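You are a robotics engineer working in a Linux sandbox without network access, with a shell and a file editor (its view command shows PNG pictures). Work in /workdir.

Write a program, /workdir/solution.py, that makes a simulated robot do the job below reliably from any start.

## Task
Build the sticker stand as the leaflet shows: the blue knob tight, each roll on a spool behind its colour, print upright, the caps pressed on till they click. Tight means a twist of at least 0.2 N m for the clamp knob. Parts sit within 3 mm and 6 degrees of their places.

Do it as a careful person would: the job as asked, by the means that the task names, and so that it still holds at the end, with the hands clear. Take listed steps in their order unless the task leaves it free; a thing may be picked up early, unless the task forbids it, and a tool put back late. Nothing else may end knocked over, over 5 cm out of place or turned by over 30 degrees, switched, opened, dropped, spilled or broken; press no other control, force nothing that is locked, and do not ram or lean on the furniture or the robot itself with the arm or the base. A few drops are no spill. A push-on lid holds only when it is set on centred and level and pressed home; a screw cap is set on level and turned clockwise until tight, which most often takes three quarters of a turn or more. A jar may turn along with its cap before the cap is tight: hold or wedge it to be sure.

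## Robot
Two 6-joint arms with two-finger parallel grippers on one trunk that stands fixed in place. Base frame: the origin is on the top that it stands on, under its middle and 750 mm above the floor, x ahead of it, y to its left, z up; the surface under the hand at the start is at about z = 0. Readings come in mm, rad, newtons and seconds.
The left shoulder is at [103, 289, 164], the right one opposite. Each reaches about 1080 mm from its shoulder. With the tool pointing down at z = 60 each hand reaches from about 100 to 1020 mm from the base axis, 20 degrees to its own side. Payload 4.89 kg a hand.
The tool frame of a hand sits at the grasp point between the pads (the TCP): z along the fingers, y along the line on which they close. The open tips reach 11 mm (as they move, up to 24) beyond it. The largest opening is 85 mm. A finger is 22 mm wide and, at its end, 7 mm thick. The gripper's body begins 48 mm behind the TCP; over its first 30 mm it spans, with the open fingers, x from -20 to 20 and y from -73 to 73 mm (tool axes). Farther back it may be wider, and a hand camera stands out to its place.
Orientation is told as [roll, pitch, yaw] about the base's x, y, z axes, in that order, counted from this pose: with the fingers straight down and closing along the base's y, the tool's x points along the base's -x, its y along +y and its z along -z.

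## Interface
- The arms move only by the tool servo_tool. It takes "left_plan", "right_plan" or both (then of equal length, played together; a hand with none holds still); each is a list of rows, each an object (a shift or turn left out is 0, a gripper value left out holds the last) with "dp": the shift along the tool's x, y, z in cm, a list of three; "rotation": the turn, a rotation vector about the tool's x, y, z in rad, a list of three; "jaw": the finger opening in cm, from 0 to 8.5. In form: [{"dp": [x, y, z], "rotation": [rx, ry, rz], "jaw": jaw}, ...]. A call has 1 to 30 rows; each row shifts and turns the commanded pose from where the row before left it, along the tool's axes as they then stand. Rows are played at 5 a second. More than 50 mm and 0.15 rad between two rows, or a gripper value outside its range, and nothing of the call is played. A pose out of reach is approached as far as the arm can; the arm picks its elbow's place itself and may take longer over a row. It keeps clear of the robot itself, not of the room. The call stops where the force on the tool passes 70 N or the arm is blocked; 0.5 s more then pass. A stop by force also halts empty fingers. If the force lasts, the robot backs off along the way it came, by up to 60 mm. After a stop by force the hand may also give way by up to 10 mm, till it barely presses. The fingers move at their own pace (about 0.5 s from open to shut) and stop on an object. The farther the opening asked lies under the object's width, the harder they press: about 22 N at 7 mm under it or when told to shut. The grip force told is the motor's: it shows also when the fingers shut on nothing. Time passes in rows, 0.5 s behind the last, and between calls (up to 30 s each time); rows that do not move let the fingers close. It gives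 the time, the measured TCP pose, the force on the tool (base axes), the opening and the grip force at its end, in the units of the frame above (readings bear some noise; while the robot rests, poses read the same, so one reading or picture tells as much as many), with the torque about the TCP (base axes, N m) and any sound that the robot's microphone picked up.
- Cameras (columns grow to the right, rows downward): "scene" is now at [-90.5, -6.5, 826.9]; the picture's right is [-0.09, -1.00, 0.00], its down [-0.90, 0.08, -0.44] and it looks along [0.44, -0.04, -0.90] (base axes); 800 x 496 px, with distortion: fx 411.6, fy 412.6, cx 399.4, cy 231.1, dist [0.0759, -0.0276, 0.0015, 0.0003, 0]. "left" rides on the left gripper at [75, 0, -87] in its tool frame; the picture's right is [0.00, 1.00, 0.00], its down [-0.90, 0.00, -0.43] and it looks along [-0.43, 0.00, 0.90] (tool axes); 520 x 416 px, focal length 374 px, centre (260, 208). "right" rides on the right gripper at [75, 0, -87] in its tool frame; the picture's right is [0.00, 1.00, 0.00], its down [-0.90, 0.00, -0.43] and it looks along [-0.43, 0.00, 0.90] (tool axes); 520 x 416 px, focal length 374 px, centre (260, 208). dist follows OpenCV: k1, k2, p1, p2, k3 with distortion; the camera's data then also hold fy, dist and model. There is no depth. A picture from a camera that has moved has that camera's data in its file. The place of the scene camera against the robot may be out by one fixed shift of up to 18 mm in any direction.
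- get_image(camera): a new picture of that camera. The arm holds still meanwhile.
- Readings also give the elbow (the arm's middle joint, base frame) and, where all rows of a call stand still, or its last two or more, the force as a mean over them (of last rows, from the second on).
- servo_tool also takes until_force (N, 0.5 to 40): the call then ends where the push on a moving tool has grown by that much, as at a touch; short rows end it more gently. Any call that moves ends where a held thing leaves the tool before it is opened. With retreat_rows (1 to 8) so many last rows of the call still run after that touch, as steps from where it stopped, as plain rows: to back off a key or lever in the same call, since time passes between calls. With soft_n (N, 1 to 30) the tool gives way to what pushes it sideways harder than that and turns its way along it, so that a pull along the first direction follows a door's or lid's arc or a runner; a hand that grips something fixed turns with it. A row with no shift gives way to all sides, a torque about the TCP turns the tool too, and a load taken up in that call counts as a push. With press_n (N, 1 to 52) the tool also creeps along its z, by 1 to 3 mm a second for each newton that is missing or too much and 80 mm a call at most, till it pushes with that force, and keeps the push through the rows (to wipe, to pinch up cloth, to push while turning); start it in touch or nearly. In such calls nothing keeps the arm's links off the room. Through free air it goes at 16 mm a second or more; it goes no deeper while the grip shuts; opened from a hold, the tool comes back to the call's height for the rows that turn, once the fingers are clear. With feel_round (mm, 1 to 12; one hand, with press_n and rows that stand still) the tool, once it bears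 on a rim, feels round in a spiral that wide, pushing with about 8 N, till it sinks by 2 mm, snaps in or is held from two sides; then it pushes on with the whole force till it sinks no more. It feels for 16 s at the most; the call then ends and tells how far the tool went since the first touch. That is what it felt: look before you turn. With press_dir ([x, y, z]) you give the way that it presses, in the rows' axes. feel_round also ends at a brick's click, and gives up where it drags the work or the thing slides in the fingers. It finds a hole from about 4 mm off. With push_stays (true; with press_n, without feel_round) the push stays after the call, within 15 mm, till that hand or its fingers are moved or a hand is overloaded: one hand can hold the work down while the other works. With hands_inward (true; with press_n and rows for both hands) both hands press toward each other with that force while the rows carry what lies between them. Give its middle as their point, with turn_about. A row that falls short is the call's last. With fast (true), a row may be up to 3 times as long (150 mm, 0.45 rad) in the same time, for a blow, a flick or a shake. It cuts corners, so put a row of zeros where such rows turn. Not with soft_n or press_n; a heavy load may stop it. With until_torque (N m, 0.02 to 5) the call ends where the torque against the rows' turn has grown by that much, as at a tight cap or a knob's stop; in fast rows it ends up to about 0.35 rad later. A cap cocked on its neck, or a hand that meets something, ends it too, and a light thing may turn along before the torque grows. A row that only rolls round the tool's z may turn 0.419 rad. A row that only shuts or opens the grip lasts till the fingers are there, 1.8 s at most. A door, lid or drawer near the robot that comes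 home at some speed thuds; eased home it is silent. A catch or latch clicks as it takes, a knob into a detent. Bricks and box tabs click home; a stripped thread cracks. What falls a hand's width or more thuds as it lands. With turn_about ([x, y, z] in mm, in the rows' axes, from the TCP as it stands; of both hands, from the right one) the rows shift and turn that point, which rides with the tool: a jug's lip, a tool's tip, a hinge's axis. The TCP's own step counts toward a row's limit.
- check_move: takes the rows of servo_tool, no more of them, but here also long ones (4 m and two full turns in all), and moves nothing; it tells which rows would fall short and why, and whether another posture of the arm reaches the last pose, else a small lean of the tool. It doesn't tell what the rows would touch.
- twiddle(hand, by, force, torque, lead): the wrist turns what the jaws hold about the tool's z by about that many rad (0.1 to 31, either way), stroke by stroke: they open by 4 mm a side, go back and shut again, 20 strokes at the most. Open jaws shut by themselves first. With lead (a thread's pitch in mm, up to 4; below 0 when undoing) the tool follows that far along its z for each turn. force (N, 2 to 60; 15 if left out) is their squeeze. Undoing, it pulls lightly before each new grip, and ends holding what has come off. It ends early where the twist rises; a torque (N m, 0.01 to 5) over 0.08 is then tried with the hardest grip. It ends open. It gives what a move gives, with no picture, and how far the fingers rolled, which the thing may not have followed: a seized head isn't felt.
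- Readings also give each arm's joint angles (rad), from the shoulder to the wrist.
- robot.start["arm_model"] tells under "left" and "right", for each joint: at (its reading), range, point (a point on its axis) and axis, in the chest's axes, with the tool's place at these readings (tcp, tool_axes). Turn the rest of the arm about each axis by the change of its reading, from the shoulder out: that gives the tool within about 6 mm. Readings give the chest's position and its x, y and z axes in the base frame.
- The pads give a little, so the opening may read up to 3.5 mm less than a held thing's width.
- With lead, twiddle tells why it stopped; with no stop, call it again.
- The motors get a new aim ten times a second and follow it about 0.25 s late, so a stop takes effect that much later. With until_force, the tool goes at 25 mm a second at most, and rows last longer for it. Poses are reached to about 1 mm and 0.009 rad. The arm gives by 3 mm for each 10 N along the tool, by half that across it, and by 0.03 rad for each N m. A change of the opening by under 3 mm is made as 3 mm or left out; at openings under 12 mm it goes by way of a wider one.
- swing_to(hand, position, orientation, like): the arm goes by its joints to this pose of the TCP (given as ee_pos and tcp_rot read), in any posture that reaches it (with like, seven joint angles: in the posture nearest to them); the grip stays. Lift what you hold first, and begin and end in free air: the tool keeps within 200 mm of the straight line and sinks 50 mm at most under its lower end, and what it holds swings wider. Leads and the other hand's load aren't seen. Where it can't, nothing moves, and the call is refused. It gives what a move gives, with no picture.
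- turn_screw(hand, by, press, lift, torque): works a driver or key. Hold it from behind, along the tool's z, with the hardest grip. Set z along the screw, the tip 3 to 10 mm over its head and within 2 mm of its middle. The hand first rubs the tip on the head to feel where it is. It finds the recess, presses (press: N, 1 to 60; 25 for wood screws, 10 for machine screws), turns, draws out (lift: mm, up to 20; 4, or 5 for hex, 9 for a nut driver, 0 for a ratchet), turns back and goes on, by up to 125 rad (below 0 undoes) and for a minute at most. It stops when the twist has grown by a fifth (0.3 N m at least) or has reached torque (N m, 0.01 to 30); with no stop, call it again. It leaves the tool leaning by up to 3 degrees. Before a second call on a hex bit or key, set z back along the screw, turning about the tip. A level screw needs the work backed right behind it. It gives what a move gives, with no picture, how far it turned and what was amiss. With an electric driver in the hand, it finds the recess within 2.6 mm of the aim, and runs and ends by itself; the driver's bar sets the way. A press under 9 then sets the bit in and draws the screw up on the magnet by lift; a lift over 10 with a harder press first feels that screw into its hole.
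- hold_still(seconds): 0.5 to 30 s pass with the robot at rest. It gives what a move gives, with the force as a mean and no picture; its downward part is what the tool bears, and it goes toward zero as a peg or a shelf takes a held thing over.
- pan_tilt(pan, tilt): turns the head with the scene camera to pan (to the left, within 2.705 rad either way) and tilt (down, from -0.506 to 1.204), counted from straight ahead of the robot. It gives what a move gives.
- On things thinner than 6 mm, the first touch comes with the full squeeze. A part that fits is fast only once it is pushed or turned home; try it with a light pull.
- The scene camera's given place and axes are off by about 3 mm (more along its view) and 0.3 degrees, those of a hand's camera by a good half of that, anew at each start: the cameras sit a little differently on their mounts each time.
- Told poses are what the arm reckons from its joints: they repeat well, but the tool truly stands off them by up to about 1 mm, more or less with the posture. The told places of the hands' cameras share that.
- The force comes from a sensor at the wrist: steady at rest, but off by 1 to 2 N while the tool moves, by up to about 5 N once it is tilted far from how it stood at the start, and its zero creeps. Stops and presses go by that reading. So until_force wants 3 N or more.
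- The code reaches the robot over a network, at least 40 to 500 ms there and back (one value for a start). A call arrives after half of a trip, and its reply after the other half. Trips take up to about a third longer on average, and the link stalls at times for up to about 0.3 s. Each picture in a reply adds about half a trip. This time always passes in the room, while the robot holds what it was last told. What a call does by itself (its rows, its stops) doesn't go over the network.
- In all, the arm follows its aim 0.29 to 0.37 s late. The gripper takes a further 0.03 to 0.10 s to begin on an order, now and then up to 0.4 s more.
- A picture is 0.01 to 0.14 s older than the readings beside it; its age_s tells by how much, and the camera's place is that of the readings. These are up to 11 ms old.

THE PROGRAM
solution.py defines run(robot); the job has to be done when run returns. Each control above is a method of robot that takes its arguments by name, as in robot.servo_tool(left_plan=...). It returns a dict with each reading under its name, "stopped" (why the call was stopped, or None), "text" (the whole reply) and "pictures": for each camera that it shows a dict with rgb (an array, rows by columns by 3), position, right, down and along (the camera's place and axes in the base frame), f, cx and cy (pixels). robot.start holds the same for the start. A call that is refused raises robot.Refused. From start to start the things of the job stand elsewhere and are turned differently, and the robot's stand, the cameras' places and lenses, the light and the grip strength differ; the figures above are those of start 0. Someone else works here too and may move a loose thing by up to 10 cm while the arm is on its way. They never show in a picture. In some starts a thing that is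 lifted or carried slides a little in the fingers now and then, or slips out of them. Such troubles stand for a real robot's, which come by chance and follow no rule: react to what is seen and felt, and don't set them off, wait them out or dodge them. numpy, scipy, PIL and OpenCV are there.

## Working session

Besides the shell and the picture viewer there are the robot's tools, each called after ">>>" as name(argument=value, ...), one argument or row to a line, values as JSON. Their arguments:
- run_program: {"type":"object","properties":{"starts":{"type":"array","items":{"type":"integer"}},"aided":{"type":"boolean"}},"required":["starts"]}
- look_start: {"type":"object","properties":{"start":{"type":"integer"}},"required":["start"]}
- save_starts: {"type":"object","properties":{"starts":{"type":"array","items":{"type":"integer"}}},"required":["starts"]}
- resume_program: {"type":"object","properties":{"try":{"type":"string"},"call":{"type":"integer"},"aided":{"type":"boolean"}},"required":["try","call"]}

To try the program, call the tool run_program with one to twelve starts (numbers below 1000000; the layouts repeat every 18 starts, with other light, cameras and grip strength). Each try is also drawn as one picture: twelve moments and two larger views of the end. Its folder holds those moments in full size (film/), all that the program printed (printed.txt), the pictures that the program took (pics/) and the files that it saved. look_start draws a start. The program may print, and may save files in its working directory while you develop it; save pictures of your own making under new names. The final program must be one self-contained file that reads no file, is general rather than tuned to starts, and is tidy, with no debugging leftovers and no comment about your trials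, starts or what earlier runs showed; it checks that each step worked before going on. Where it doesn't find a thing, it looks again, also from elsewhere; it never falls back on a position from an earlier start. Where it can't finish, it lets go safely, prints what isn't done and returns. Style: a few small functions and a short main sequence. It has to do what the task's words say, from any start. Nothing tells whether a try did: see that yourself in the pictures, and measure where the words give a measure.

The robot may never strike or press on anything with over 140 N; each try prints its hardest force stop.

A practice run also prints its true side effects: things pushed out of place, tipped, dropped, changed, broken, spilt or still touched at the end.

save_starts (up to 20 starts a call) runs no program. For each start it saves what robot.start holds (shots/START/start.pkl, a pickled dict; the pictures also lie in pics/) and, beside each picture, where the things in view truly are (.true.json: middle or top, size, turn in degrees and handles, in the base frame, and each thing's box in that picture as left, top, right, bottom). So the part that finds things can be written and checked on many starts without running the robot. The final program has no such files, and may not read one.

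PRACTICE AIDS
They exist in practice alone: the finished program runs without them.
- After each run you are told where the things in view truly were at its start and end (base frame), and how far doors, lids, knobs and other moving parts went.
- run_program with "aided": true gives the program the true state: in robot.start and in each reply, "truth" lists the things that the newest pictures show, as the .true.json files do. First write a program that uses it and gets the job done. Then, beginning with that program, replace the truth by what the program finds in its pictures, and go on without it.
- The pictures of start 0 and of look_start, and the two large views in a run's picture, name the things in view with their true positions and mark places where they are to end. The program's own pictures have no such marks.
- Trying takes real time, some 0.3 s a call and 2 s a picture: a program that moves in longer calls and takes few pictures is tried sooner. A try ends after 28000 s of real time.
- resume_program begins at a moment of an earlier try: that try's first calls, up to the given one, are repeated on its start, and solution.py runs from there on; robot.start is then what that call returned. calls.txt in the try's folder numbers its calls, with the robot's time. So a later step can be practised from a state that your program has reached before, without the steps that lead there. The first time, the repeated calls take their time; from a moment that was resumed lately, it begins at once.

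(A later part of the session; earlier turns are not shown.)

```bash
cd /workdir/dev/src; cat e_arm*
```

```text
# ---------------------------------------------------------------- moving

HOME = np.array([300, 0, 280, 0, 0.445, 0])
LOOKOUTS = [(270, 0), (270, 300), (270, -300), (170, 150), (170, -150), (340, 420), (340, -420), (170, 420), (170, -420)]


def rows(start, goal, step, swing=0.13):
    """Rows for servo_tool along the straight line between two poses."""
    change = goal - start
    count = int(np.ceil(max(np.linalg.norm(change[:3]) / step, np.linalg.norm(change[3:]) / swing, 1)))
    tools = [tool_frame(pose) for pose in np.linspace(start, goal, count + 1)]
    moves = [inverse(before) @ after for before, after in zip(tools, tools[1:])]
    return [{'dp': (move[:3, 3] / 10).tolist(), 'rotation': turn_of(move[:3, :3]).tolist()} for move in moves]


def way_out(pose):
    """The two poses on the way from a grip: back along the fingers, then up till they are clear over everything."""
    back = pose - np.r_[45 * tool_frame(pose)[:3, 2], 0, 0, 0]
    return back, at_height(back, max(back[2], 135))


def camera_frame(picture):
    axes = np.transpose([picture['right'], picture['down'], picture['along']])
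    return frame(picture['position'], Rotation.from_matrix(axes).as_matrix())


class Arm:
    """One arm: pose is where it is read to be, aim where it was sent, held the Thing in its jaws, in tool axes."""

    def __init__(self, robot, side):
        self.robot, self.side, self.sign = robot, side, 1 if side == 'left' else -1
        self.held, self.held_width, self.opening, self.heard = None, 0, 85, ''
        self.read(robot.start)
        self.aim = self.pose
        self.told_mount = self.mount = inverse(tool_frame(self.pose)) @ camera_frame(robot.start['pictures'][side])

    def pose_of(self, tool):
        """The pose of a tool frame, with its yaw within the wrist's range."""
        axes, middle = frame(axes=tool[:3, :3] @ DOWN), -0.75 * self.sign
        level = upright(axes)
        yaw = (np.arctan2(level[1, 0], level[0, 0]) - middle + np.pi) % (2 * np.pi) - np.pi + middle
        return np.array([*tool[:3, 3], *turn_of((inverse(level) @ axes)[:3, :3])[:2], yaw])

    def read(self, reply):
        axes = Rotation.from_euler('xyz', reply[self.side + '_tcp_rot']).as_matrix() @ DOWN
        self.pose = self.pose_of(frame(reply[self.side + '_ee_pos'], axes))
        self.push, self.width = reply[self.side + '_ft_force'][2], reply[self.side + '_width']
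        self.heard += str(reply.get('heard'))
        return reply

    def near(self, goal):
        return np.linalg.norm((self.pose - goal)[:3]) < 3 and np.linalg.norm((self.pose - goal)[3:]) < 0.03

    def play(self, plan, **options):
        """Plays the rows and tells whether they were stopped."""
        for first in range(0, len(plan), 30):
            reply = self.read(self.robot.servo_tool(**{self.side + '_plan': plan[first:first + 30]}, **options))
            if self.held and ('left the tool' in reply['text'] or self.width < self.held_width - 4):
                self.held, self.aim = None, self.pose
                raise Setback('it slipped out of the fingers')
            if reply['stopped'] or 'out of reach' in reply['text']:
                break
        return bool(reply['stopped'])

    def go(self, goal, step=40):
        for _ in range(3):
            stopped = self.play(rows(self.aim, goal, step))
            if self.near(goal) and not stopped:
                self.aim = goal + 0.3 * (self.pose - goal)
                return
            self.aim = self.pose
            if stopped:
                break
        raise Setback('the arm did not get to its aim')

    def probe(self, goal, step=5):
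        """Goes gently toward the goal and tells whether it touched something on the way."""
        start, way = self.aim, goal - self.aim
        touched = self.play(rows(start, goal, step), until_force=6)
        self.aim = start + way * (way[:3] @ (self.pose - start)[:3] / (way[:3] @ way[:3]) if touched else 1)
        if not self.near(self.aim):
            self.aim = self.pose
        return touched

    def press(self, force, **options):
        """Pushes along the fingers, then takes the push off."""
        self.play([{}] * 10, press_n=force, **options)
        for _ in range(4):
            if self.push > 5:
                self.play([{'dp': [0, 0, -0.03 * self.push]}])
        self.aim = self.pose

    def jaw(self, opening):
        if opening:
            self.held, self.opening = None, opening
        self.play([{'jaw': opening / 10}])

    def reaches(self, *goals):
        plan = [row for start, goal in zip([self.aim, *goals], goals) for row in rows(start, goal, 150, 0.7)]
        return 'every row' in self.robot.check_move(**{self.side + '_plan': plan})['text']

    def room(self, tool, opening, obstacles):
        """About how far the hand and the wrist's three joints stay from these points, the table and its edges."""
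        last = apply(tool, [0, 0, -242])
        x, y, _ = last - [60, 420 * self.sign, 0]
        across = turn((np.arctan2(y, x) + self.sign * np.arcsin(min(1, 133 / np.hypot(x, y)))) * UP)[:, 1]
        outward = np.cross(tool[:3, 2], across)
        middle = last - 100 * outward / np.linalg.norm(outward)
        joints = np.array([last, middle, middle + 127 * self.sign * across])
        gaps = np.r_[cdist(joints, obstacles).min(1), joints[:, 2] - BOARD_TOP, 640 - abs(joints[:, :2]).max(1)]
        return min(gaps.min() - 75, room_for(tool, opening, obstacles))

    def look(self):
        picture = self.robot.get_image(camera=self.side)['pictures'][self.side]
        return View(picture, camera_frame(picture) @ inverse(self.told_mount), self.mount, self.width)

    def calibrate(self):
        """Finds how the camera sits on the hand from where it sees the wide open fingers."""
        view = self.look()
        view.opening = np.inf
        score, tool = view.fit(OPEN_FINGERS, view.tool, (6, 5, 8))
        if score > 0.5:
            self.mount = inverse(tool) @ view.camera

    def go_over(self, spot, height=280):
        """Brings the camera over this spot, or as near to it as the arm can, looking straight down."""
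        for share, yaw in product((1, 0.85, 0.7, 0.4), np.array([0, 0.8, -0.8]) * self.sign):
            x, y = LOOKOUTS[0] + share * np.subtract(spot, LOOKOUTS[0])
            pose = np.array([x + 30 * np.cos(yaw), y + 30 * np.sin(yaw), height, 0, 0.445, yaw])
            if self.reaches(pose):
                return self.go(pose)

    def go_aside(self, parked):
        """Goes to its own side: high and out of the other arm's way, or low and ready for work."""
        self.go(np.array([370, self.sign * 170, 350, 0, 0, 0]))
        if parked:
            self.go(np.array([270, self.sign * 115, 670, 0, 0, 0]))


# ---------------------------------------------------------------- choosing grips

# place: of the part, turned about its bore to suit; tool: the tool's frame in that place; width: between the jaws.
Grip = namedtuple('Grip', 'place tool width opening')
LEAN_LIMITS = (-0.5, 1.05)


def room_for(tool, opening, obstacles):
    """About how far the hand, with its camera and wrist, stays from these points."""
    x, y, z = apply(inverse(tool), obstacles).T
    behind = tip_length(opening) - z
    half_y = np.interp(behind, [0, 37, 60], [opening / 2 + 7, opening / 2 + 18, 73])
    front, back = np.interp(-z, [40, 60], [11, 100]), np.interp(-z, [40, 48, 78, 130], [11, 20, 38, 60])
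    return np.max([x - front, -x - back, abs(y) - half_y, -behind], 0).min(initial=np.inf)


def slant_of(held):
    """The lean of the hand at which a part held like this stands upright."""
    return np.arctan2(held[0, 2], -held[2, 2])


def straight_grips(part, place):
    """Grips along the bore, fit for setting the part on."""
    tool = tool_frame([0, 0, part.grip, 0, 0, part.yaw])
    for spin in np.linspace(0, 2 * np.pi, 2 if part is BAR else 16, endpoint=False):
        if tilt_of(place) < 0.5:
            yield Grip(place @ frame(axes=turn(spin * UP)), tool, part.width, part.opening)


def slanted_grips(part, place):
    """Grips across a drum with the finger tips, fit for standing the part up somewhere else."""
    body, ground = apply(place, part.shape.body), part.shape.lowest(place)
    yaws = np.linspace(0, 2 * np.pi, 2 if abs(place[2, 2]) < 0.95 else 16, endpoint=False)
    yaws += np.arctan2(place[1, 2], place[0, 2])
    for (y, radius, low, high), share, yaw, lean in product(part.shape.drums, (0.5, 0.75), yaws, np.r_[-2:3] / 4):
        pinch, width = apply(place, [0, y, low + share * (high - low)]), 2 * radius
        depth = min(10, (pinch[2] - ground - 2 - 9 * abs(np.sin(lean))) / np.cos(lean))
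        tool = tool_frame([*pinch, 0, lean, yaw]) @ frame([0, 0, depth - tip_length(width)])
        wider = body[abs(apply(inverse(tool), body)[:, 1]) > radius + 2]
        if high - low > 6 and depth > 4 and room_for(tool, width, wider) > 0:
            yield Grip(place, inverse(place) @ tool, width, min(85, width + 22))
```

```bash
cd /workdir/dev/src; cat f_job* z_hook*; cat /tmp/t.py
```

```text
# ---------------------------------------------------------------- the job

class Bench:
    """The two arms, the one at work, and what is known of the stand and of the loose and fitted parts."""

    def __init__(self, robot):
        self.robot, self.arm, self.idle_arm = robot, Arm(robot, 'left'), Arm(robot, 'right')
        self.stand, self.words, self.loose, self.fitted, self.upset = None, {}, [], [], set()

    def change_arms(self):
        """Parks the arm at work and brings in the other."""
        self.arm.go_aside(parked=True)
        self.arm, self.idle_arm = self.idle_arm, self.arm
        self.arm.go_aside(parked=False)
        self.arm.jaw(85)
        self.arm.go_over(LOOKOUTS[0])
        self.arm.calibrate()

    def seat(self, step):
        return self.stand @ frame(step.seat)

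    def fitted_things(self):
        return [Thing(step.part, self.seat(step)) for step in self.fitted]

    def obstacles(self, but=None):
        """Points all over everything on the table, but for one thing."""
        things = [thing for thing in self.loose if not (but and overlap(thing, but))] + self.fitted_things()
        return np.vstack([apply(self.stand, np.vstack([PLATE, PINS, RAIL, BOARD_EDGE, LEAFLET])),
                          *(apply(place, part.shape.body) for part, place in things)])

    def is_loose(self, thing):
        """Tells a loose part from a fitted one and from the drawings on the leaflet."""
        x, y, _ = apply(inverse(self.stand), thing.place[:3, 3])
        return (x < 110 or abs(y) > 230) and not any(overlap(thing, other) for other in self.fitted_things())

    def find_stand(self):
        """Looks for the stand, unless it is seen where it was, and reads its labels from left to right."""
        for spot in LOOKOUTS:
            self.arm.go_over(spot)
            view = self.arm.look()
            if self.words and view.fit(LABELS, self.stand, (4, 4, 0))[0] > 0.5:
                return
            found = find_labels(view)
            if found:
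                self.stand, rolls = found
                self.words = {roll: label_words(view, self.stand, y) for roll, y in zip(rolls, LANES)}
                return
        raise Setback('the stand is not to be seen')

    def survey(self, spot, toppled=(), height=280):
        """Looks down on this spot, notes the loose parts there and returns them."""
        self.arm.go_over(spot, height)
        view = self.arm.look()
        seen = [Thing(part, self.right_way_up(view, part, place) if tilt_of(place) > 0.5 else place)
                for part, place in filter(self.is_loose, find_parts(view, self.stand, toppled))]
        hidden = [thing for thing in self.loose if not view.shows(apply(thing.place, thing.part.shape.body)).all()]
        self.loose = seen + [thing for thing in hidden if not any(overlap(thing, other) for other in seen)]
        return seen

    def right_way_up(self, view, part, place):
        return by_its_print(view, place, self.words[part]) if part in ROLLS else place

    def locate(self, step, lost_at):
        """The place of a loose part for this step, just seen; of several, the one nearest to the seat."""
        def places(things):
            return sorted((place for part, place in things if part is step.part), key=lambda p: apart(p, self.seat(step)))

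        toppled = self.upset & {step.part} - {BAR}
        for spot in [*lost_at, *(place[:2, 3] for place in places(self.loose)), *LOOKOUTS]:
            for place in places(self.survey(spot, toppled)):
                if not toppled:
                    return place
                for closer in places(self.survey(place[:2, 3], toppled, height=140)):
                    return closer
        raise Setback('it is not to be seen')

    def look_at_stand(self):
        """A picture from close by, with the stand measured anew in it."""
        view = self.arm.look()
        score, stand = view.fit(LABELS, self.stand, (8, 8, 3), yaw=0.02)
        if score < 0.4:
            raise Setback('the stand is not where it was')
        self.stand = upright(stand)
        return view

    def look_at_seat(self, step):
        """The place of the part on this step's pin, or None if none is on it."""
        self.arm.go(np.r_[self.seat(step)[:2, 3], 150, 0, 0, step.part.yaw])
        view = self.look_at_stand()
        place = follow(view, step.part, raised(self.seat(step), 4), (3, 3, 10), least=0.33)
        if place is not None and apart(place, self.seat(step)) < 3.5 and has_colour(view, step.part, place):
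            return place

    def roomy_grips(self, kind, part, place):
        """The grips of this kind that have room, each with its pose, the best first."""
        obstacles, choices = self.obstacles(but=Thing(part, place)), []
        obstacles = obstacles[obstacles[:, 2] > max(part.shape.lowest(place), floor_at(self.stand, place[:3, 3])) + 3]
        for grip in kind(part, place):
            tool, slant = grip.place @ grip.tool, slant_of(inverse(grip.tool))
            pose, room = self.arm.pose_of(tool), self.arm.room(tool, grip.opening, obstacles)
            awkward = 0.3 * abs(pose[5] - part.yaw) + abs(slant) + 5 * abs(slant - np.clip(slant, *LEAN_LIMITS))
            if room > 1:
                choices.append((awkward - 0.12 * min(room, 12), grip, pose))
        return [choice[1:] for choice in sorted(choices, key=lambda choice: choice[0])]

    def approach(self, kind, part, place):
        """Brings the hand over the best grip of this kind that is within reach and returns that, or None."""
        for grip, pose in self.roomy_grips(kind, part, place)[:40]:
            back, over = way_out(pose)
            if self.arm.reaches(over, back, pose, at_height(pose, 160), HOME):
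                self.arm.go(over)
                return grip

    def reach_for(self, part, place):
        """Approaches the part with either arm, along its bore if that can be; returns the grip and its kind."""
        if place[1, 3] * self.arm.sign > 170:
            self.change_arms()
        for kind, other_arm in product((straight_grips, slanted_grips), (False, True)):
            if other_arm and self.roomy_grips(kind, part, place):
                self.change_arms()
            grip = self.approach(kind, part, place)
            if grip:
                return grip, kind
        raise Setback('there is no way to grip it')

    def see(self, view, part, place, reach, tilts=()):
        place = follow(view, part, place, reach, tilts, least=0.38)
        if place is None:
            raise Setback('it is not where it was')
        return place

    def pick(self, part, place):
        """Grips the part, looking at it again from over it and once more with the fingers round it."""
        grip, kind = self.reach_for(part, place)
        arm = self.arm
        grip = self.approach(kind, part, self.see(arm.look(), part, grip.place, (8, 8, 12), tilts_about(grip.place)))
        if not grip:
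            raise Setback('there is no way to grip it')
        arm.jaw(grip.opening)
        pose = arm.pose_of(grip.place @ grip.tool)
        if arm.probe(way_out(pose)[0], step=10) or arm.probe(pose, step=10):
            raise Setback('the fingers met something')
        view = arm.look()
        place = self.see(view, part, grip.place, (3, 3, 3))
        arm.jaw(0)
        if abs(arm.width - grip.width) > 3.5:
            raise Setback('the fingers missed it')
        held = inverse(tool_frame(arm.pose)) @ self.right_way_up(view, part, place)
        held[1, 3] = inverse(grip.tool)[1, 3]
        arm.held, arm.held_width = Thing(part, held), arm.width
        self.loose = [thing for thing in self.loose if not overlap(thing, Thing(part, place))]

    def see_held(self, view):
        """The place of the held part in this picture; it may have slid in the fingers."""
        part, held = self.arm.held
        place = self.see(view, part, view.tool @ held, (5, 5, 6), tilts_about(view.tool))
        self.arm.held = Thing(part, inverse(view.tool) @ place)
        return place

    def pose_for(self, place):
        """The pose that brings the held part to this place."""
        return self.arm.pose_of(place @ inverse(self.arm.held.place))

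    def carry(self, goal, height):
        """Up to this height, across, and down to the goal."""
        self.arm.go(at_height(self.arm.aim, height), 25)
        self.arm.go(at_height(goal, height), 25)
        self.arm.go(goal, 15)

    def clear_height(self, goal):
        """The height of the hand at which the held part passes over all that is on the way to the goal."""
        (part, held), obstacles = self.arm.held, self.obstacles()
        height = max(self.arm.aim[2] + 15, goal[2])
        for pose in np.linspace(self.arm.aim, goal, 30):
            place = tool_frame(pose) @ held
            beneath = part.shape.contains(apply(inverse(upright(place)), obstacles) * [1, 1, 0], 24)
            height = max(height, obstacles[beneath, 2].max(initial=0) + 12 + pose[2] - place[2, 3])
        return height

    def lower(self, step):
        """Lowers the held part on its pin, feeling round for it if need be; tells whether it is seen to be down."""
        for feel in (False, False, True, False):
            if feel:
                self.arm.press(12, feel_round=3)
            else:
                depth = (tool_frame(self.arm.pose) @ self.arm.held.place - self.seat(step))[2, 3] + 4
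                self.arm.probe(self.arm.aim - [0, 0, depth, 0, 0, 0], step=max(2, depth / 15))
            if (self.see_held(self.arm.look()) - self.stand)[2, 3] < step.lowered:
                return True
        return False

    def set_on(self, step):
        """Brings the held part over its pin, lines it up with the stand in one picture and lowers it."""
        over = step.tip + 6 - step.seat[2]
        self.check_grip()
        goal = self.pose_for(raised(self.seat(step), over))
        self.carry(goal, self.clear_height(goal))
        for _ in range(3):
            self.see_held(self.look_at_stand())
            self.check_grip()
            self.arm.go(self.pose_for(raised(self.seat(step), over - 3)))
            if self.lower(step):
                return
            self.arm.go(at_height(self.arm.aim, self.pose_for(raised(self.seat(step), over))[2]), 15)
        raise Setback('it does not go on')

    def check_grip(self):
        part, held = self.arm.held
        if tilt_of(frame(axes=DOWN) @ held) > (0.2 if part is BAR else 0.07):
            raise Setback('it has to be stood up and gripped anew')

    def tighten(self, step):
        """Turns the knob clockwise until the twist has risen well above what counts as tight."""
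        arm, lowest = self.arm, self.seat(step)[2, 3] + KNOB.grip
        arm.held = None
        for _ in range(7):
            reply = arm.read(self.robot.twiddle(hand=arm.side, by=30, force=20, torque=0.35, lead=1.0))
            arm.aim = arm.pose
            if 'torque asked' in reply['text']:
                return
            if arm.width < 20:
                break
            arm.go(np.r_[arm.aim[:2], max(arm.aim[2], lowest), 0, 0, arm.aim[5]])
        raise Setback('it does not get tight')

    def click(self):
        """Presses the cap until it is heard to snap on."""
        for force in (45, 52):
            self.arm.press(force)
            if 'snap' in self.arm.heard:
                return
        raise Setback('it does not click')

    def carry_to_free_spot(self):
        """Brings the held part over a free spot of the board, as upright as the hand can lean there."""
        arm, (part, held), obstacles = self.arm, self.arm.held, self.obstacles()
        slant, nearest, tall = slant_of(held), cKDTree(obstacles[:, :2]), obstacles[obstacles[:, 2] > BOARD_TOP + 3]
        leans, choices = np.unique(np.clip(slant, LEAN_LIMITS[0], [0.6, 0.8, LEAN_LIMITS[1]])), []
        for x, y, yaw, lean in grid(np.r_[-125:61:45], np.r_[-360:361:60], np.r_[0:12] * np.pi / 6, leans):
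            tool = tool_frame([0, 0, 0, 0, lean, yaw])
            edges = apply(tool @ held, part.shape.edges[:, :3])
            shift = apply(self.stand, [x, y, BOARD_TOP]) - [*edges.mean(0)[:2], edges[:, 2].min()]
            room, pose = nearest.query((edges + shift)[:, :2])[0].min(), arm.pose_of(frame(shift) @ tool)
            if room > 8 and arm.room(tool_frame(pose), arm.opening, tall) > 5:
                way = np.linalg.norm((pose - arm.aim) * [1, 1, 0, 0, 0, 30])
                choices.append((way - 20 * min(room, 30) + 1000 * abs(slant - lean), pose))
        for _, pose in sorted(choices, key=lambda choice: choice[0])[:200]:
            if arm.reaches(at_height(arm.aim, 160), at_height(pose, 160), pose, *way_out(pose), HOME):
                return self.carry(pose + [0, 0, 25, 0, 0, 0], 160)

    def let_go(self):
        """Opens as far as the fingers were when they came, draws them out and opens wide."""
        self.arm.jaw(self.arm.opening)
        for pose in way_out(self.arm.aim):
            self.arm.go(pose)
        self.arm.jaw(85)

    def fit(self, step, lost_at):
        """One go at a step; lost_at holds the spot where the go before it failed, if one did."""
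        part, seated = step.part, None
        if lost_at:
            self.find_stand()
            seated = self.look_at_seat(step)
        self.pick(part, self.locate(step, lost_at) if seated is None else seated)
        if seated is None:
            self.arm.heard = ''
        if seated is None or not self.lower(step):
            self.set_on(step)
        if part is KNOB:
            self.tighten(step)
        if part is CAP:
            self.click()
        self.let_go()
        place = self.look_at_seat(step)
        if place is None or abs((place - self.seat(step))[2, 3]) > 6 or tilt_of(place) > 0.08:
            raise Setback('it does not sit right')
        self.fitted.append(step)

    def do(self, step):
        """Does a step, starting it anew after each setback."""
        lost_at = []
        for _ in range(10):
            try:
                return self.fit(step, lost_at)
            except (Setback, self.robot.Refused) as trouble:
                print(f'{step.part.name}: {trouble}')
                self.upset.add(step.part)
                lost_at = [self.free_hand()]
        raise Setback(f'the {step.part.name} could not be fitted')

    def free_hand(self):
        """Puts down what is held and gets clear; returns where the hand let go."""
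        arm = self.arm
        with suppress(Setback):
            if arm.held:
                self.carry_to_free_spot()
        with suppress(Setback):
            if arm.held:
                arm.probe(at_height(arm.aim, 10), step=4)
        spot = arm.pose[:2]
        with suppress(Setback):
            self.let_go()
        return spot


def leaflet_steps(rolls):
    return [Step(BAR, (STUD_X, 0, 20), STUD_TIP, 22), Step(KNOB, (STUD_X, 0, 32), STUD_TIP, 39.5),
            *(Step(SPOOL, (SPINDLE_X, y, 23), SPINDLE_TIP, 25) for y in LANES),
            *(Step(roll, (SPINDLE_X, y, 27), SPINDLE_TIP, 29.5) for roll, y in zip(rolls[::-1], LANES[::-1])),
            *(Step(CAP, (SPINDLE_X, y, 71), SPINDLE_TIP, 80) for y in LANES[::-1])]


def run(robot):
    bench = Bench(robot)
    try:
        bench.change_arms()
        bench.find_stand()
        for spot in LOOKOUTS[:3]:
            bench.survey(spot)
        for step in leaflet_steps(list(bench.words)):
            bench.do(step)
        print('The sticker stand is built.')
    except (Setback, robot.Refused) as trouble:
        print(f'Not finished: {trouble}.')




# ================= dev hook
import pickle as _pk, time as _time
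np.set_printoptions(precision=2,suppress=True,linewidth=200)
_TXT=open('log.txt','w'); _LOG=[]
def _log(*a): print(*a,file=_TXT,flush=True)
def _pl(p): return None if p is None else f'{p[:3,3]} tilt {np.degrees(tilt_of(p)):.1f} yaw {np.degrees(np.arctan2(p[1,0],p[0,0])):.1f}'
_read=Arm.read
def _r(s,reply):
    _read(s,reply); s.reply=reply
    if 'fingers rolled' in reply.get('text',''): _show('twiddle')(None,s)
    return reply
Arm.read=_r
def _wrap(cls,name,after):
    f=getattr(cls,name) if cls else globals()[name]
    def g(*a,**k):
        out='RAISED'
        try: out=f(*a,**k); return out
        finally: after(out,*a,**k)
    setattr(cls,name,g) if cls else globals().__setitem__(name,g)
def _show(what):
    def after(out,s,*a,**k):
        r=s.reply
        extra=' | '.join(l for l in r['text'].split('\n') if not l.startswith(('clock','left_','right_','chest','head pan','right joints','left joints','hardest press')))[:230]
        _log(f"[{r['clock']}]",s.side[0],what,*a,*k.items(),'=',out,'->',s.pose,'f',r[s.side+'_ft_force'],'w',s.width,extra)
    return after
for _n in ('go','probe','press','jaw'): _wrap(Arm,_n,_show(_n))
_wrap(Arm,'reaches',lambda out,s,*g: out is True or _log('  unreachable',g[-1]))
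_wrap(Arm,'calibrate',lambda out,s: _log('  mount',(inverse(s.told_mount)@s.mount)[:3,3]))
_look=Arm.look
def _lk(s):
    get=s.robot.get_image; keep={}
    class R:
        def get_image(self,**k): keep['r']=get(**k); return keep['r']
    rob=s.robot; s.robot=R()
    try: v=_look(s)
    finally: s.robot=rob
    pic=dict(keep['r']['pictures'][s.side]); pic['png']=cv2.imencode('.png',pic.pop('rgb'))[1]
    import sys; tag=' '.join(sys._getframe(i).f_code.co_name for i in (1,2))
    _LOG.append(dict(tag=tag,side=s.side,pic=pic,truth=keep['r'].get('truth'),pose=s.pose.copy(),w=s.width,told=s.told_mount,mount=s.mount,i=len(_LOG)))
    _log('look',len(_LOG)-1,tag); return v
Arm.look=_lk
_follow=follow
def follow(view,part,place,reach,*a,**k):
    p=_follow(view,part,place,reach,*a,**k); places=[place]
    import sys
    if sys._getframe(1).f_code.co_name not in('find_parts','<listcomp>','<genexpr>'):
        q=p if p is not None else view.fit(part.shape,places[0],reach,0.08)[1]
        _log('  follow',part.name,'OK' if p is not None else 'LOST',_pl(q),'d',(q-places[0])[:3,3],f'score {view.scores(part.shape,q)[0]:.2f}')
    return p
_wrap(Bench,'survey',lambda out,s,*a,**k: _log('  survey',np.array(a[0]).round(),k,' '.join(f'{t.part.name[:5]}{t.place[:3,3].round().astype(int)}'+(f't{np.degrees(tilt_of(t.place)):.0f}h{np.degrees(np.arctan2(t.place[1,2],t.place[0,2])):.0f}' if tilt_of(t.place)>.01 else '') for t in (out if isinstance(out,list) else []))))
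_wrap(Bench,'look_at_stand',lambda out,s: _log('  stand',_pl(s.stand),'RAISED' if isinstance(out,str) else f'score {out.scores(LABELS,s.stand)[0]:.2f}'))
_wrap(Bench,'fit',lambda out,s,step,*a: _log('== FIT',step.part.name,step.seat,out))
_print=print
def print(*a,**k):
    _print(*a,**k)
    if 'file' not in k: _log('PRINT',*a)
_run=run
def run(robot):
    if 'right' not in robot.start.get('pictures',{}) or 'left' not in robot.start.get('pictures',{}):
        robot.start['pictures']={s:robot.get_image(camera=s)['pictures'][s] for s in ('left','right')}
    try: (globals().get('_test') or _run)(robot)
    finally: _pk.dump(_LOG,open('log.pkl','wb'))
def _bench(robot,done,side,survey=()):
    b=Bench(robot)
    if b.arm.side!=side: b.arm,b.idle_arm=b.idle_arm,b.arm
    b.let_go()
    if b.idle_arm.pose[2]<600: b.idle_arm.go_aside(True)
    b.arm.go_over((270,0)); b.arm.calibrate(); b.find_stand()
    steps=leaflet_steps(list(b.words)); b.fitted=steps[:done]
    for spot in LOOKOUTS[:3]: b.survey(spot,survey)
    return b,steps
def _topple(b,step):
    """turns a part toward upside down"""
    g=globals(); keep=slant_of,straight_grips
    g['slant_of']=lambda held: np.arctan2(-held[0,2],held[2,2]); g['straight_grips']=lambda *a: iter(())
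    try:
        b.pick(step.part,b.locate(step,[])); return b.free_hand()
    except Setback as e: print('topple',step.part.name,e); return b.free_hand()
    finally: g['slant_of'],g['straight_grips']=keep
def _test(robot):
    kinds={KNOB,SPOOL,ROLLS[0],CAP}
    b,steps=_bench(robot,0,'left',kinds); b.upset=set(kinds)
    for step in steps:
        try: b.do(step)
        except Setback as e: print('GAVE UP',e)
```

```bash
cd /workdir; ls runs | tail -20; cat dev/lg.sh; cat dev/show.py; cat dev/t14.py | head -40; cat dev/ed.py; nproc
```

```text
015_start28
015_start41
016_start41
017_start41
018_start28
018_start41
019_start41
020_start41
021_start100
021_start101
021_start102
021_start103
021_start104
021_start105
022_start105
023_start101
023_start104
024_start101
024_start104
025_start101
#!/bin/bash
# lg.sh run [from-pattern] [n]
f=$(ls -d /workdir/runs/$1*)/log.txt
sed -E 's/ +/ /g; s/\[ /[/g; s/ \]/]/g; s/ = None//; s/stopped in row ([0-9]+) \(\w+ hand\): (.{0,40}).*/STOP \2/; s/_lk //' $f | sed -n "/${2:-.}/,\$p" | grep -v -E "${4:-^$}" | cut -c1-190 | head -${3:-50}
"""show.py run i j k ... : sheet of logged pictures"""
from ot import *
L=pickle.load(open(glob.glob(f'/workdir/runs/{sys.argv[1]}')[0]+'/log.pkl','rb'))
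idx=[int(a) for a in sys.argv[2:]]
sheet([(255*(cv2.imdecode(L[i]['pic']['png'],1)[::-1,::-1]/255.)**0.75).astype(np.uint8) for i in idx],min(3,len(idx)),names=[f"{i} {L[i]['tag'][4:]}" for i in idx])
from ot import *
def load(run): return pickle.load(open(glob.glob(f'/workdir/runs/{run}')[0]+'/log.pkl','rb'))
if __name__=='__main__':
  ims=[];names=[]
  for run,idx in (('024_start104',(9,14,20,25)),('024_start101',(9,14,20,25))):
    L=load(run)
    for i in idx:
        ims.append((255*(cv2.imdecode(L[i]['pic']['png'],1)[::-1,::-1]/255.)**0.75).astype(np.uint8)); names.append(f'{run} {i}')
        print(run,i,[(t['name'][:9],t['centre'],t.get('foot_top_z'),{k:v for k,v in t.items() if k not in('name','centre','foot_top_z','box','size','yaw')}) for t in L[i]['truth'] if np.hypot(*(np.array(t['centre'][:2])-L[i]['pose'][:2]+[30,0]))<60])
  sheet(ims,4,names=names)
def sub(path, old, new):
    p='/workdir/dev/src/'+path; s=open(p).read(); assert s.count(old)==1,(path,old,s.count(old)); open(p,'w').write(s.replace(old,new))
def cut(path, start, end, new):
    p='/workdir/dev/src/'+path; s=open(p).read(); i=s.index(start); j=s.index(end,i) if end else len(s); open(p,'w').write(s[:i]+new+s[j:])
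2
```

```bash
cd /workdir; grep -n -E "survey|PRINT|FIT|follow" runs/025*/log.txt | cut -c1-220 | head -90
```

```text
11:look 2 _lk survey
12:  survey [270   0] {} spool[235 207   6] guide[188 -39  12] spool[326 242   5]
14:look 3 _lk survey
15:  survey [270 300] {} spool[299 311   6] spool[325 240   5]
17:look 4 _lk survey
18:  survey [ 270 -300] {} yello[ 302 -267   10] green[ 379 -275    9] cap[ 204 -349    8] cap[ 279 -365    5] red r[ 380 -408   42]t91h150
20:look 5 _lk survey
21:  survey [188. -39.] {} guide[187 -39   8] spool[235 207   8]
24:  follow guide bar OK [189.66 -40.88  10.52] tilt 0.0 yaw -0.2 d [ 2.26 -1.59  2.21] score 0.67
30:  follow guide bar OK [189.45 -40.     8.34] tilt 0.0 yaw -0.2 d [-0.2   0.88 -2.18] score 0.81
37:  follow guide bar OK [265.35 -39.75  48.7 ] tilt 0.0 yaw -0.2 d [0.05 0.39 0.4 ] score 0.75
41:  follow guide bar OK [267.23 -39.58  20.64] tilt 0.0 yaw -0.2 d [0.01 0.25 0.29] score 0.73
49:  follow guide bar OK [267.6  -40.53  23.48] tilt 1.8 yaw 0.1 d [ 0.73 -0.84 -0.74] score 0.71
50:== FIT guide bar (-55, 0, 20) None
52:look 11 _lk survey
53:  survey [270   0] {} spool[234 208   5] spool[326 242   5]
55:look 12 _lk survey
56:  survey [270 300] {} spool[299 311   5] spool[325 240   4]
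58:look 13 _lk survey
59:  survey [ 270 -300] {} yello[ 301 -267    9] green[ 380 -275    6] cap[ 204 -350    8] cap[ 279 -365    6]
61:look 14 _lk survey
62:  survey [170 150] {} spool[235 206   6] spool[326 241   6]
64:look 15 _lk survey
65:  survey [ 170 -150] {} yello[ 300 -266   10] cap[ 204 -350    8]
67:look 16 _lk survey
68:  survey [340 420] {} clamp[187 321  22]t89h1
70:look 17 _lk survey
71:  survey [187. 321.] {'height': 140} spool[234 205   8] clamp[211 321  25]t93h179
87:  follow clamp knob OK [211.84 321.16  19.83] tilt 85.2 yaw 177.8 d [ 1.01  0.39 -4.79] score 0.53
99:  follow clamp knob LOST [210.46 320.98  25.33] tilt 87.6 yaw -140.6 d [-1.39 -0.18  5.49] score 0.31
100:== FIT clamp knob (-55, 0, 32) RAISED
101:PRINT clamp knob: it is not where it was
111:  follow clamp knob LOST [263.36 -41.37  32.2 ] tilt 8.5 yaw 0.1 d [-1.11 -1.41 -3.69] score 0.20
113:look 23 _lk survey
114:  survey [200. 321.] {} spool[300 311   4] spool[234 205   4] spool[326 240   4] clamp[188 322  26]t91h-1
116:look 24 _lk survey
117:  survey [188. 322.] {'height': 140} spool[301 310   6] spool[235 204   7] clamp[188 321  24]t89h0
120:  follow clamp knob OK [187.66 319.62  23.92] tilt 89.6 yaw 63.5 d [-0.58 -1.21  0.08] score 0.76
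126:  follow clamp knob OK [187.29 320.13  23.86] tilt 89.8 yaw 77.5 d [-0.37  0.51 -0.05] score 0.77
128:== FIT clamp knob (-55, 0, 32) RAISED
129:PRINT clamp knob: it has to be stood up and gripped anew
166:  follow clamp knob LOST [263.14 -42.3   23.41] tilt 7.8 yaw -0.4 d [ -1.58  -2.11 -12.32] score 0.13
168:look 29 _lk survey
169:  survey [189. -30.] {} clamp[192 -36   3]
171:look 30 _lk survey
172:  survey [192. -36.] {'height': 140} clamp[193 -36   6]
175:  follow clamp knob OK [192.52 -35.49   7.8 ] tilt 0.0 yaw -53.0 d [-0.05  0.23  1.64] score 0.86
181:  follow clamp knob OK [192.74 -35.65   7.6 ] tilt 0.0 yaw -53.0 d [ 0.23 -0.16 -0.2 ] score 0.77
188:  follow clamp knob OK [263.45 -40.72  47.77] tilt 0.0 yaw -0.4 d [ 0.08 -0.07 -0.03] score 0.64
192:  follow clamp knob OK [263.98 -39.61  37.49] tilt 0.0 yaw 0.1 d [-0.06 -0.12 -0.01] score 0.61
205:  follow clamp knob OK [263.71 -41.27  34.13] tilt 0.0 yaw 0.0 d [-0.14 -0.68 -1.55] score 0.85
206:== FIT clamp knob (-55, 0, 32) None
208:look 36 _lk survey
209:  survey [235. 204.] {} spool[234 205   4] spool[326 241   4] spool[300 311   5]
211:look 37 _lk survey
212:  survey [234. 205.] {'height': 140} spool[235 205   6] spool[326 240   7]
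215:  follow spool OK [235.23 205.34   6.88] tilt 0.0 yaw -0.0 d [ 0.67 -0.03  0.57] score 0.77
221:  follow spool OK [235.22 205.48   7.77] tilt 0.0 yaw -0.0 d [-0.    0.14  0.89] score 0.74
228:  follow spool OK [ 353.63 -139.38   88.19] tilt 0.0 yaw -0.0 d [-0.13  0.09  0.09] score 0.76
232:  follow spool OK [ 355.37 -139.65   22.79] tilt 0.0 yaw -0.0 d [ 0.13 -0.03 -0.05] score 0.66
240:  follow spool OK [ 355.07 -139.54   22.58] tilt 0.0 yaw -0.0 d [ 0.36  0.5  -4.22] score 0.71
241:== FIT spool (35, -100, 23) None
243:look 43 _lk survey
244:  survey [326. 240.] {} spool[325 240   3] spool[299 311   4]
246:look 44 _lk survey
247:  survey [325. 240.] {'height': 140} spool[325 240   6] spool[299 311   6]
250:  follow spool OK [326.24 240.52   7.16] tilt 0.0 yaw -0.0 d [0.95 0.24 1.09] score 0.82
256:  follow spool OK [326.37 240.27   7.59] tilt 0.0 yaw -0.0 d [ 0.13 -0.25  0.43] score 0.75
263:  follow spool OK [354.24 -39.7   89.29] tilt 0.0 yaw -0.1 d [-0.3  -0.02  0.22] score 0.69
267:  follow spool OK [354.61 -39.72  22.88] tilt 0.0 yaw -0.0 d [ 0.18  0.   -0.16] score 0.63
275:  follow spool OK [354.59 -39.94  23.03] tilt 0.0 yaw 0.0 d [-0.12 -0.06 -4.26] score 0.76
276:== FIT spool (35, 0, 23) None
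278:look 50 _lk survey
279:  survey [299. 311.] {} spool[299 310   3]
281:look 51 _lk survey
282:  survey [299. 310.] {'height': 140} spool[300 311   6]
285:  follow spool OK [300.28 310.49   7.14] tilt 0.0 yaw 0.0 d [ 0.6  -0.17  0.92] score 0.86
291:  follow spool OK [300.41 310.26   7.55] tilt 0.0 yaw 0.0 d [ 0.13 -0.23  0.4 ] score 0.80
298:  follow spool OK [354.14  61.08  90.09] tilt 0.0 yaw 0.0 d [-0.04 -0.01  0.45] score 0.72
302:  follow spool OK [354.54  60.84  22.9 ] tilt 0.0 yaw 0.0 d [ 0.17  0.03 -0.01] score 0.57
310:  follow spool OK [354.27  60.68  22.46] tilt 0.0 yaw 0.0 d [ 0.16  0.55 -4.4 ] score 0.69
311:== FIT spool (35, 100, 23) None
313:look 57 _lk survey
314:  survey [ 380. -408.] {} yello[ 302 -268    8] cap[ 281 -366   12] green[ 380 -275    7] red r[ 382 -411   40]t91h150 cap[ 205 -351   10]
316:look 58 _lk survey
317:  survey [ 382. -411.] {'height': 140} green[ 380 -276   10] yello[ 303 -268    9] red r[ 382 -410   38]t90h150 cap[ 280 -365    8]
327:  follow red roll OK [ 379.63 -408.36   36.35] tilt 89.8 yaw 58.9 d [-2.67  1.84 -1.22] score 0.82
333:  follow red roll OK [ 381.17 -408.86   34.74] tilt 90.1 yaw 60.7 d [ 1.55 -0.5  -1.61] score 0.79
335:== FIT red roll (35, 100, 27) RAISED
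336:PRINT red roll: it has to be stood up and gripped anew
```

```bash
cd /workdir/dev; python3 show.py '025*' 17 18 24 25 30 31
```

```text
(no output)
```

View /tmp/m.png

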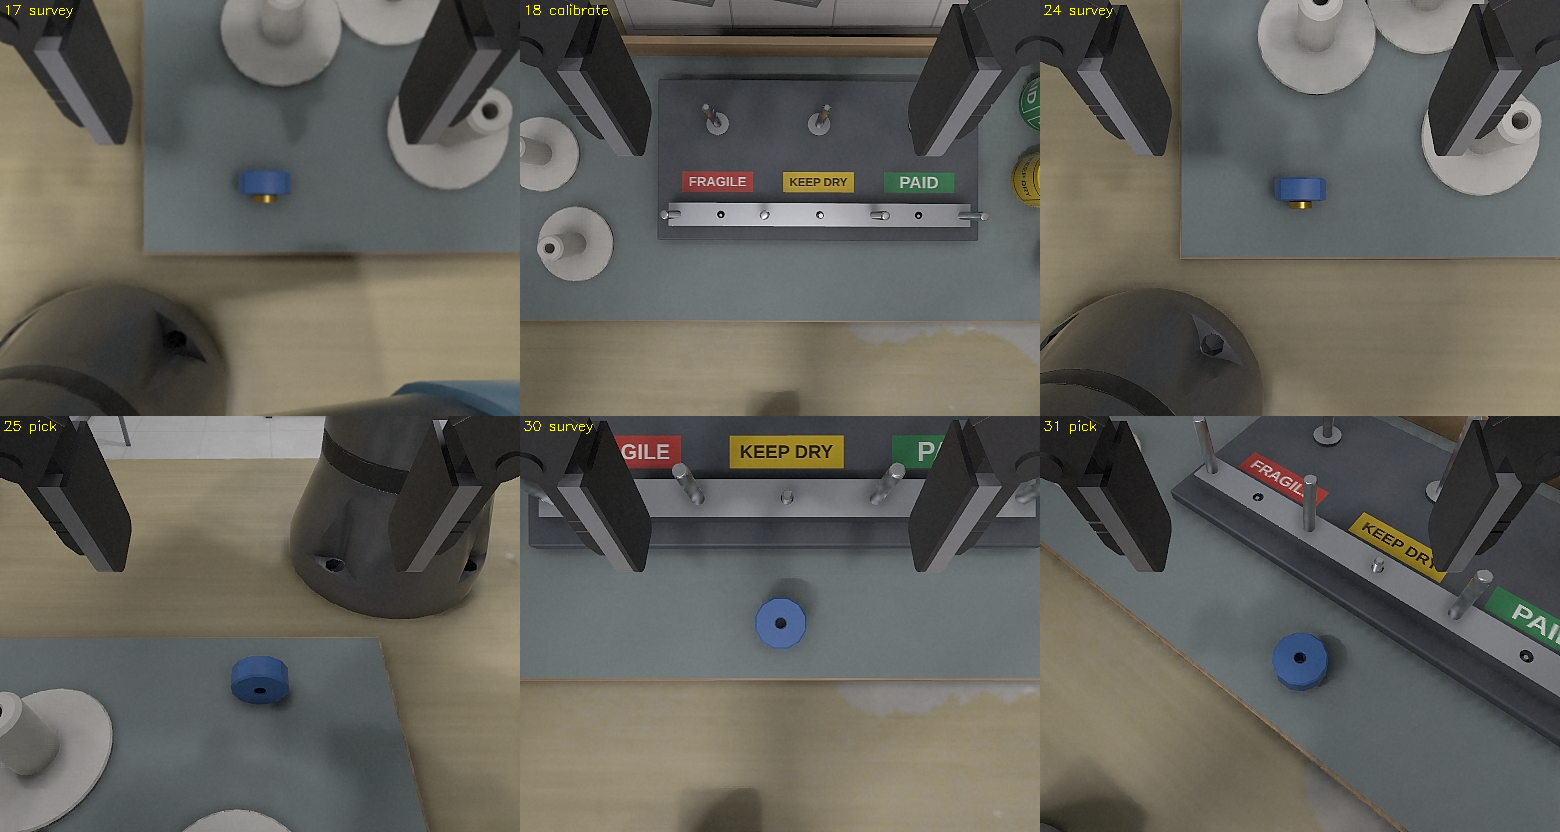

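```bash
cd /workdir; dev/lg.sh 025 'look 58' 90 'unreachable' | cut -c1-170
```

```text
look 58 survey
 survey [382. -411.] {'height': 140} green[380 -276 10] yello[303 -268 9] red r[382 -410 38]t90h150 cap[280 -365 8]
[806.5] r go [370 -170 350 0 0 0] -> [369. -169.8 349.8 -0. 0. 0.] f [0.6, -0.7, -0.3] w 85.0 
[809.0] r go [270 -115 670 0 0 0] -> [269.2 -115.3 671. 0. 0. 0.] f [0.4, -0.3, 0.5] w 85.0 
[811.5] l go [370 170 350 0 0 0] -> [369.4 171.5 349.9 0. 0. 0.] f [-0.2, 0.4, 2.1] w 85.0 
[812.4] l jaw 85 -> [369.2 171.4 349.8 0. -0. 0.] f [-0.5, 0.4, 2.6] w 85.0 
[814.2] l go [300. 0. 280. 0. 0.45 0.] -> [299.1 0.9 279.5 0. 0.45 0.] f [0.4, 0.2, 2.3] w 85.0 
look 59 calibrate
 mount [0.56 -1.62 3.54]
[817.8] l go [342.14 -387.31 135. -0. -0.5 -0.52] -> [342.3 -387. 135.4 -0. -0.5 -0.52] f [-0.3, 1.5, 0.1] w 85.0 
look 60 pick
 follow red roll OK [379.63 -408.36 36.35] tilt 89.8 yaw 58.9 d [-2.67 1.84 -1.22] score 0.82
[819.7] l go [331.01 -380.57 135. 0. -0.5 -0.52] -> [331. -380.5 135.2 -0. -0.5 -0.52] f [0.2, 0.7, -0.1] w 85.0 
[820.8] l jaw 78 -> [331. -380.5 135.1 -0. -0.5 -0.52] f [0.2, 0.7, -0.3] w 78.4 
[823.5] l probe [331.01 -380.57 84.56 0. -0.5 -0.52] ('step', 10) = False -> [331. -380.3 84.4 -0. -0.5 -0.52] f [-0.5, 1.3, 1.0] w 78.4 
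[826.0] l probe [349.74 -391.28 45.07 0. -0.5 -0.52] ('step', 10) = False -> [350.3 -391.3 45. -0. -0.5 -0.52] f [0.3, 1.2, 0.3] w 78.4 
look 61 pick
 follow red roll OK [381.17 -408.86 34.74] tilt 90.1 yaw 60.7 d [1.55 -0.5 -1.61] score 0.79
[828.0] l jaw 0 -> [350.1 -391.1 45.3 -0. -0.5 -0.52] f [-0.3, 0.5, 3.2] w 55.8 
== FIT red roll (35, 100, 27) RAISED
PRINT red roll: it has to be stood up and gripped anew
[831.3] l go [349.74 -391.28 160. 0. -0.5 -0.52] 25 = RAISED -> [349.7 -391.4 159.3 0. -0.5 -0.52] f [0.0, -0.2, -0.5] w 0.0 STOP the held thing left the tool; the comman
[832.8] l jaw 78 -> [349.9 -391.4 159.5 -0. -0.5 -0.52] f [0.7, 1.1, -0.7] w 78.0 
[833.9] l go [330.97 -380.78 198.81 0. -0.5 -0.52] -> [330.7 -380.7 198.2 -0. -0.5 -0.52] f [-0.2, 0.7, -0.2] w 78.0 
[835.0] l go [330.97 -380.78 198.81 0. -0.5 -0.52] -> [331. -380.6 199.2 -0. -0.5 -0.52] f [-0.5, 0.1, 0.2] w 78.0 
[836.1] l jaw 85 -> [331. -380.6 199.2 -0. -0.5 -0.52] f [-0.5, 0.1, 0.1] w 85.0 
[838.8] l go [300. 0. 280. 0. 0.45 0.] -> [299.7 -0.1 280.6 -0. 0.44 0.] f [-0.4, -0.6, 2.1] w 85.0 
look 62 find_stand
[840.5] l go [354.11 60.13 150. 0. 0. 0.] -> [354.2 60.5 150.5 -0. 0.01 0.] f [-0.5, -0.3, 1.4] w 85.0 
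look 63 look_at_stand
 stand [318.18 -39.38 -0.51] tilt 0.0 yaw -0.0 score 0.96
 follow red roll LOST [353.31 66.55 27.46] tilt 5.4 yaw 0.1 d [0.06 5.96 -3.03] score 0.20
[844.2] l go [370.6 -369.88 280. 0. 0.45 0.8] -> [369.7 -370.2 278.5 0. 0.44 0.8] f [0.0, 1.6, 2.0] w 85.0 
look 64 survey
 survey [350. -391.] {} green[381 -276 6] yello[303 -268 9] cap[207 -351 12] cap[281 -366 11] red r[390 -397 41]t90h152
[851.8] l go [411.31 -374.99 140. 0. 0.45 0.8] -> [411.6 -374.8 139.9 0. 0.45 0.8] f [-0.2, 0.2, 2.6] w 85.0 
look 65 survey
 survey [390. -397.] {'height': 140} cap[282 -365 9] red r[391 -396 38]t91h152
[859.6] l go [350.17 -374.36 135. -0. -0.5 -0.49] -> [349.3 -374.1 135.4 0.01 -0.5 -0.49] f [-0.1, 0.3, 0.0] w 85.0 
look 66 pick
 follow red roll OK [387.83 -394.21 35.92] tilt 89.5 yaw 56.1 d [-3.12 1.91 -1.91] score 0.79
[861.5] l go [338.35 -367.99 135. 0. -0.5 -0.49] -> [338.3 -368.6 135.2 0. -0.5 -0.49] f [-0.2, -0.1, 0.6] w 85.0 
[862.6] l jaw 78 -> [338.3 -368.5 135.2 -0. -0.49 -0.49] f [-0.3, 0.5, 0.1] w 78.0 
[865.3] l probe [338.35 -367.99 84.28 0. -0.5 -0.49] ('step', 10) = False -> [337.7 -367.9 84.2 -0. -0.49 -0.49] f [-0.1, 0.6, 0.7] w 78.0 
[867.8] l probe [357.42 -378.09 44.78 0. -0.5 -0.49] ('step', 10) = False -> [357.1 -378.1 44.8 -0. -0.49 -0.49] f [-0.3, 0.9, 1.2] w 78.0 
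look 67 pick
 follow red roll OK [388.72 -394.86 34.23] tilt 90.0 yaw 62.0 d [0.89 -0.65 -1.69] score 0.78
[869.8] l jaw 0 -> [356.8 -378. 44.4 -0. -0.49 -0.49] f [-0.9, 1.0, 0.2] w 55.8 
== FIT red roll (35, 100, 27) RAISED
PRINT red roll: it has to be stood up and gripped anew
[873.1] l go [357.42 -378.09 160. 0. -0.5 -0.49] 25 = RAISED -> [356.5 -377.7 146.5 -0. -0.49 -0.49] f [0.5, 0.9, 0.5] w 0.0 STOP the held thing left the tool; the comman
[874.6] l jaw 78 -> [356.6 -377.8 146.7 -0. -0.49 -0.49] f [0.8, 0.8, 0.4] w 78.8 
[875.6] l go [337.73 -367.56 186.12 -0. -0.49 -0.49] -> [337.6 -367.1 186.1 -0. -0.49 -0.49] f [0.3, 0.8, 0.0] w 78.8 
[876.5] l go [337.73 -367.56 186.12 -0. -0.49 -0.49] -> [337.5 -367.4 186.2 -0. -0.49 -0.49] f [0.0, 1.2, 0.4] w 78.8 
[877.6] l jaw 85 -> [337.5 -367.4 186.2 -0. -0.49 -0.49] f [-0.1, 1.2, 0.3] w 85.0 
[880.4] l go [300. 0. 280. 0. 0.45 0.] -> [299.5 -0.6 280.2 -0. 0.45 0.] f [-0.3, 0.0, 2.6] w 85.0 
look 68 find_stand
[882.1] l go [353.25 60.59 150. 0. 0. 0.] -> [353.5 60.3 150.7 -0. 0. 0.] f [-0.8, -0.2, 2.0] w 85.0 
look 69 look_at_stand
 stand [318.12 -39.43 -0.08] tilt 0.0 yaw -0.1 score 0.96
 follow red roll LOST [356.87 58.28 24.85] tilt 2.2 yaw -0.1 d [3.65 -2.26 -6.08] score 0.20
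[885.5] l go [377.4 -356.18 280. 0. 0.45 0.8] -> [376.1 -356.7 279.1 0. 0.44 0.8] f [0.4, 1.0, 2.2] w 85.0 
look 70 survey
 survey [356. -378.] {} yello[302 -269 7] green[380 -277 6] cap[281 -367 10] cap[207 -352 11] red r[388 -389 41]t89h152
[892.5] l go [408.98 -367.89 140. 0. 0.45 0.8] -> [408.9 -367.6 139.6 0. 0.45 0.8] f [-0.4, 1.2, 2.6] w 85.0 
look 71 survey
 survey [388. -389.] {'height': 140} cap[281 -365 9] yello[304 -268 9] red r[390 -388 38]t91h151 cap[207 -349 9] green[381 -274 6]
[900.4] l go [349.01 -365.78 135. -0. -0.5 -0.5] -> [348.5 -365.6 135.1 0. -0.51 -0.51] f [0.1, 0.4, -0.3] w 85.0 
look 72 pick
 follow red roll OK [386.52 -386.28 36.38] tilt 89.6 yaw 55.8 d [-2.98 1.8 -1.77] score 0.82
[902.3] l go [337.45 -359.31 135. 0. -0.5 -0.5] -> [337.4 -359. 134.9 0. -0.51 -0.51] f [0.7, 0.0, 0.1] w 85.0 
[903.4] l jaw 78 -> [337.4 -359. 134.9 -0. -0.5 -0.5] f [-0.2, 1.1, -0.1] w 78.4 
[906.1] l probe [337.45 -359.31 84.68 0. -0.5 -0.5] ('step', 10) = False -> [337.3 -358.7 83.8 -0. -0.5 -0.5] f [-0.3, 1.0, 0.2] w 78.4 
[908.6] l probe [356.36 -369.7 45.19 0. -0.5 -0.5] ('step', 10) = False -> [356.3 -369.8 44.8 -0. -0.5 -0.5] f [-0.6, 0.4, 0.1] w 78.4 
look 73 pick
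 follow red roll OK [387.25 -386.68 34.93] tilt 89.9 yaw 59.9 d [0.72 -0.4 -1.45] score 0.77
[910.6] l jaw 0 -> [355.9 -369.4 45.1 -0. -0.5 -0.5] f [0.0, -1.1, 2.8] w 56.2 
== FIT red roll (35, 100, 27) RAISED
PRINT red roll: it has to be stood up and gripped anew
[914.5] l go [356.36 -369.7 160. 0. -0.5 -0.5] 25 -> [356.3 -369.3 159.8 0. -0.49 -0.5] f [0.4, 1.6, -0.8] w 56.2 
[920.0] l go [336.73 205.6 160. -0. 1.05 0.52] 25 -> [335.8 205.1 160.1 0. 1.05 0.53] f [-0.3, 0.4, 0.6] w 56.2 
[922.1] l go [336.73 205.6 69.24 -0. 1.05 0.52] 15 -> [336.3 204.9 68.8 0. 1.05 0.52] f [-0.8, 0.3, 0.9] w 56.2 
[924.3] l probe [336.6 205.39 10. 0. 1.05 0.52] ('step', 4) = True -> [336.1 204.8 45.6 0. 1.05 0.52] f [0.2, 0.4, 2.8] w 56.2 STOP the force on the tool changed by as mu
[925.4] l jaw 78 -> [336.1 204.8 45.6 0. 1.05 0.52] f [-0.3, 0.3, 1.9] w 78.0 
[926.5] l go [370.41 224.88 68. 0. 1.05 0.52] -> [369.9 224.6 67.9 0. 1.05 0.53] f [-0.2, 0.4, 1.7] w 78.0 
[927.6] l go [370.41 224.88 135. 0. 1.05 0.52] -> [369.8 224.7 135.2 0. 1.05 0.52] f [0.2, 1.0, 1.3] w 78.0 
[928.7] l jaw 85 -> [369.8 224.7 135.1 0. 1.05 0.52] f [0.2, 0.9, 1.2] w 84.6 
[930.8] l go [300. 0. 280. 0. 0.45 0.] -> [300.3 -0.3 281. 0. 0.45 -0.] f [-0.5, 0.3, 2.4] w 84.6 
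look 74 find_stand
[932.5] l go [353.22 60.54 150. 0. 0. 0.] -> [353.4 60.2 150.5 -0. 0.01 -0.] f [-0.8, 0.3, 1.6] w 84.6 
```

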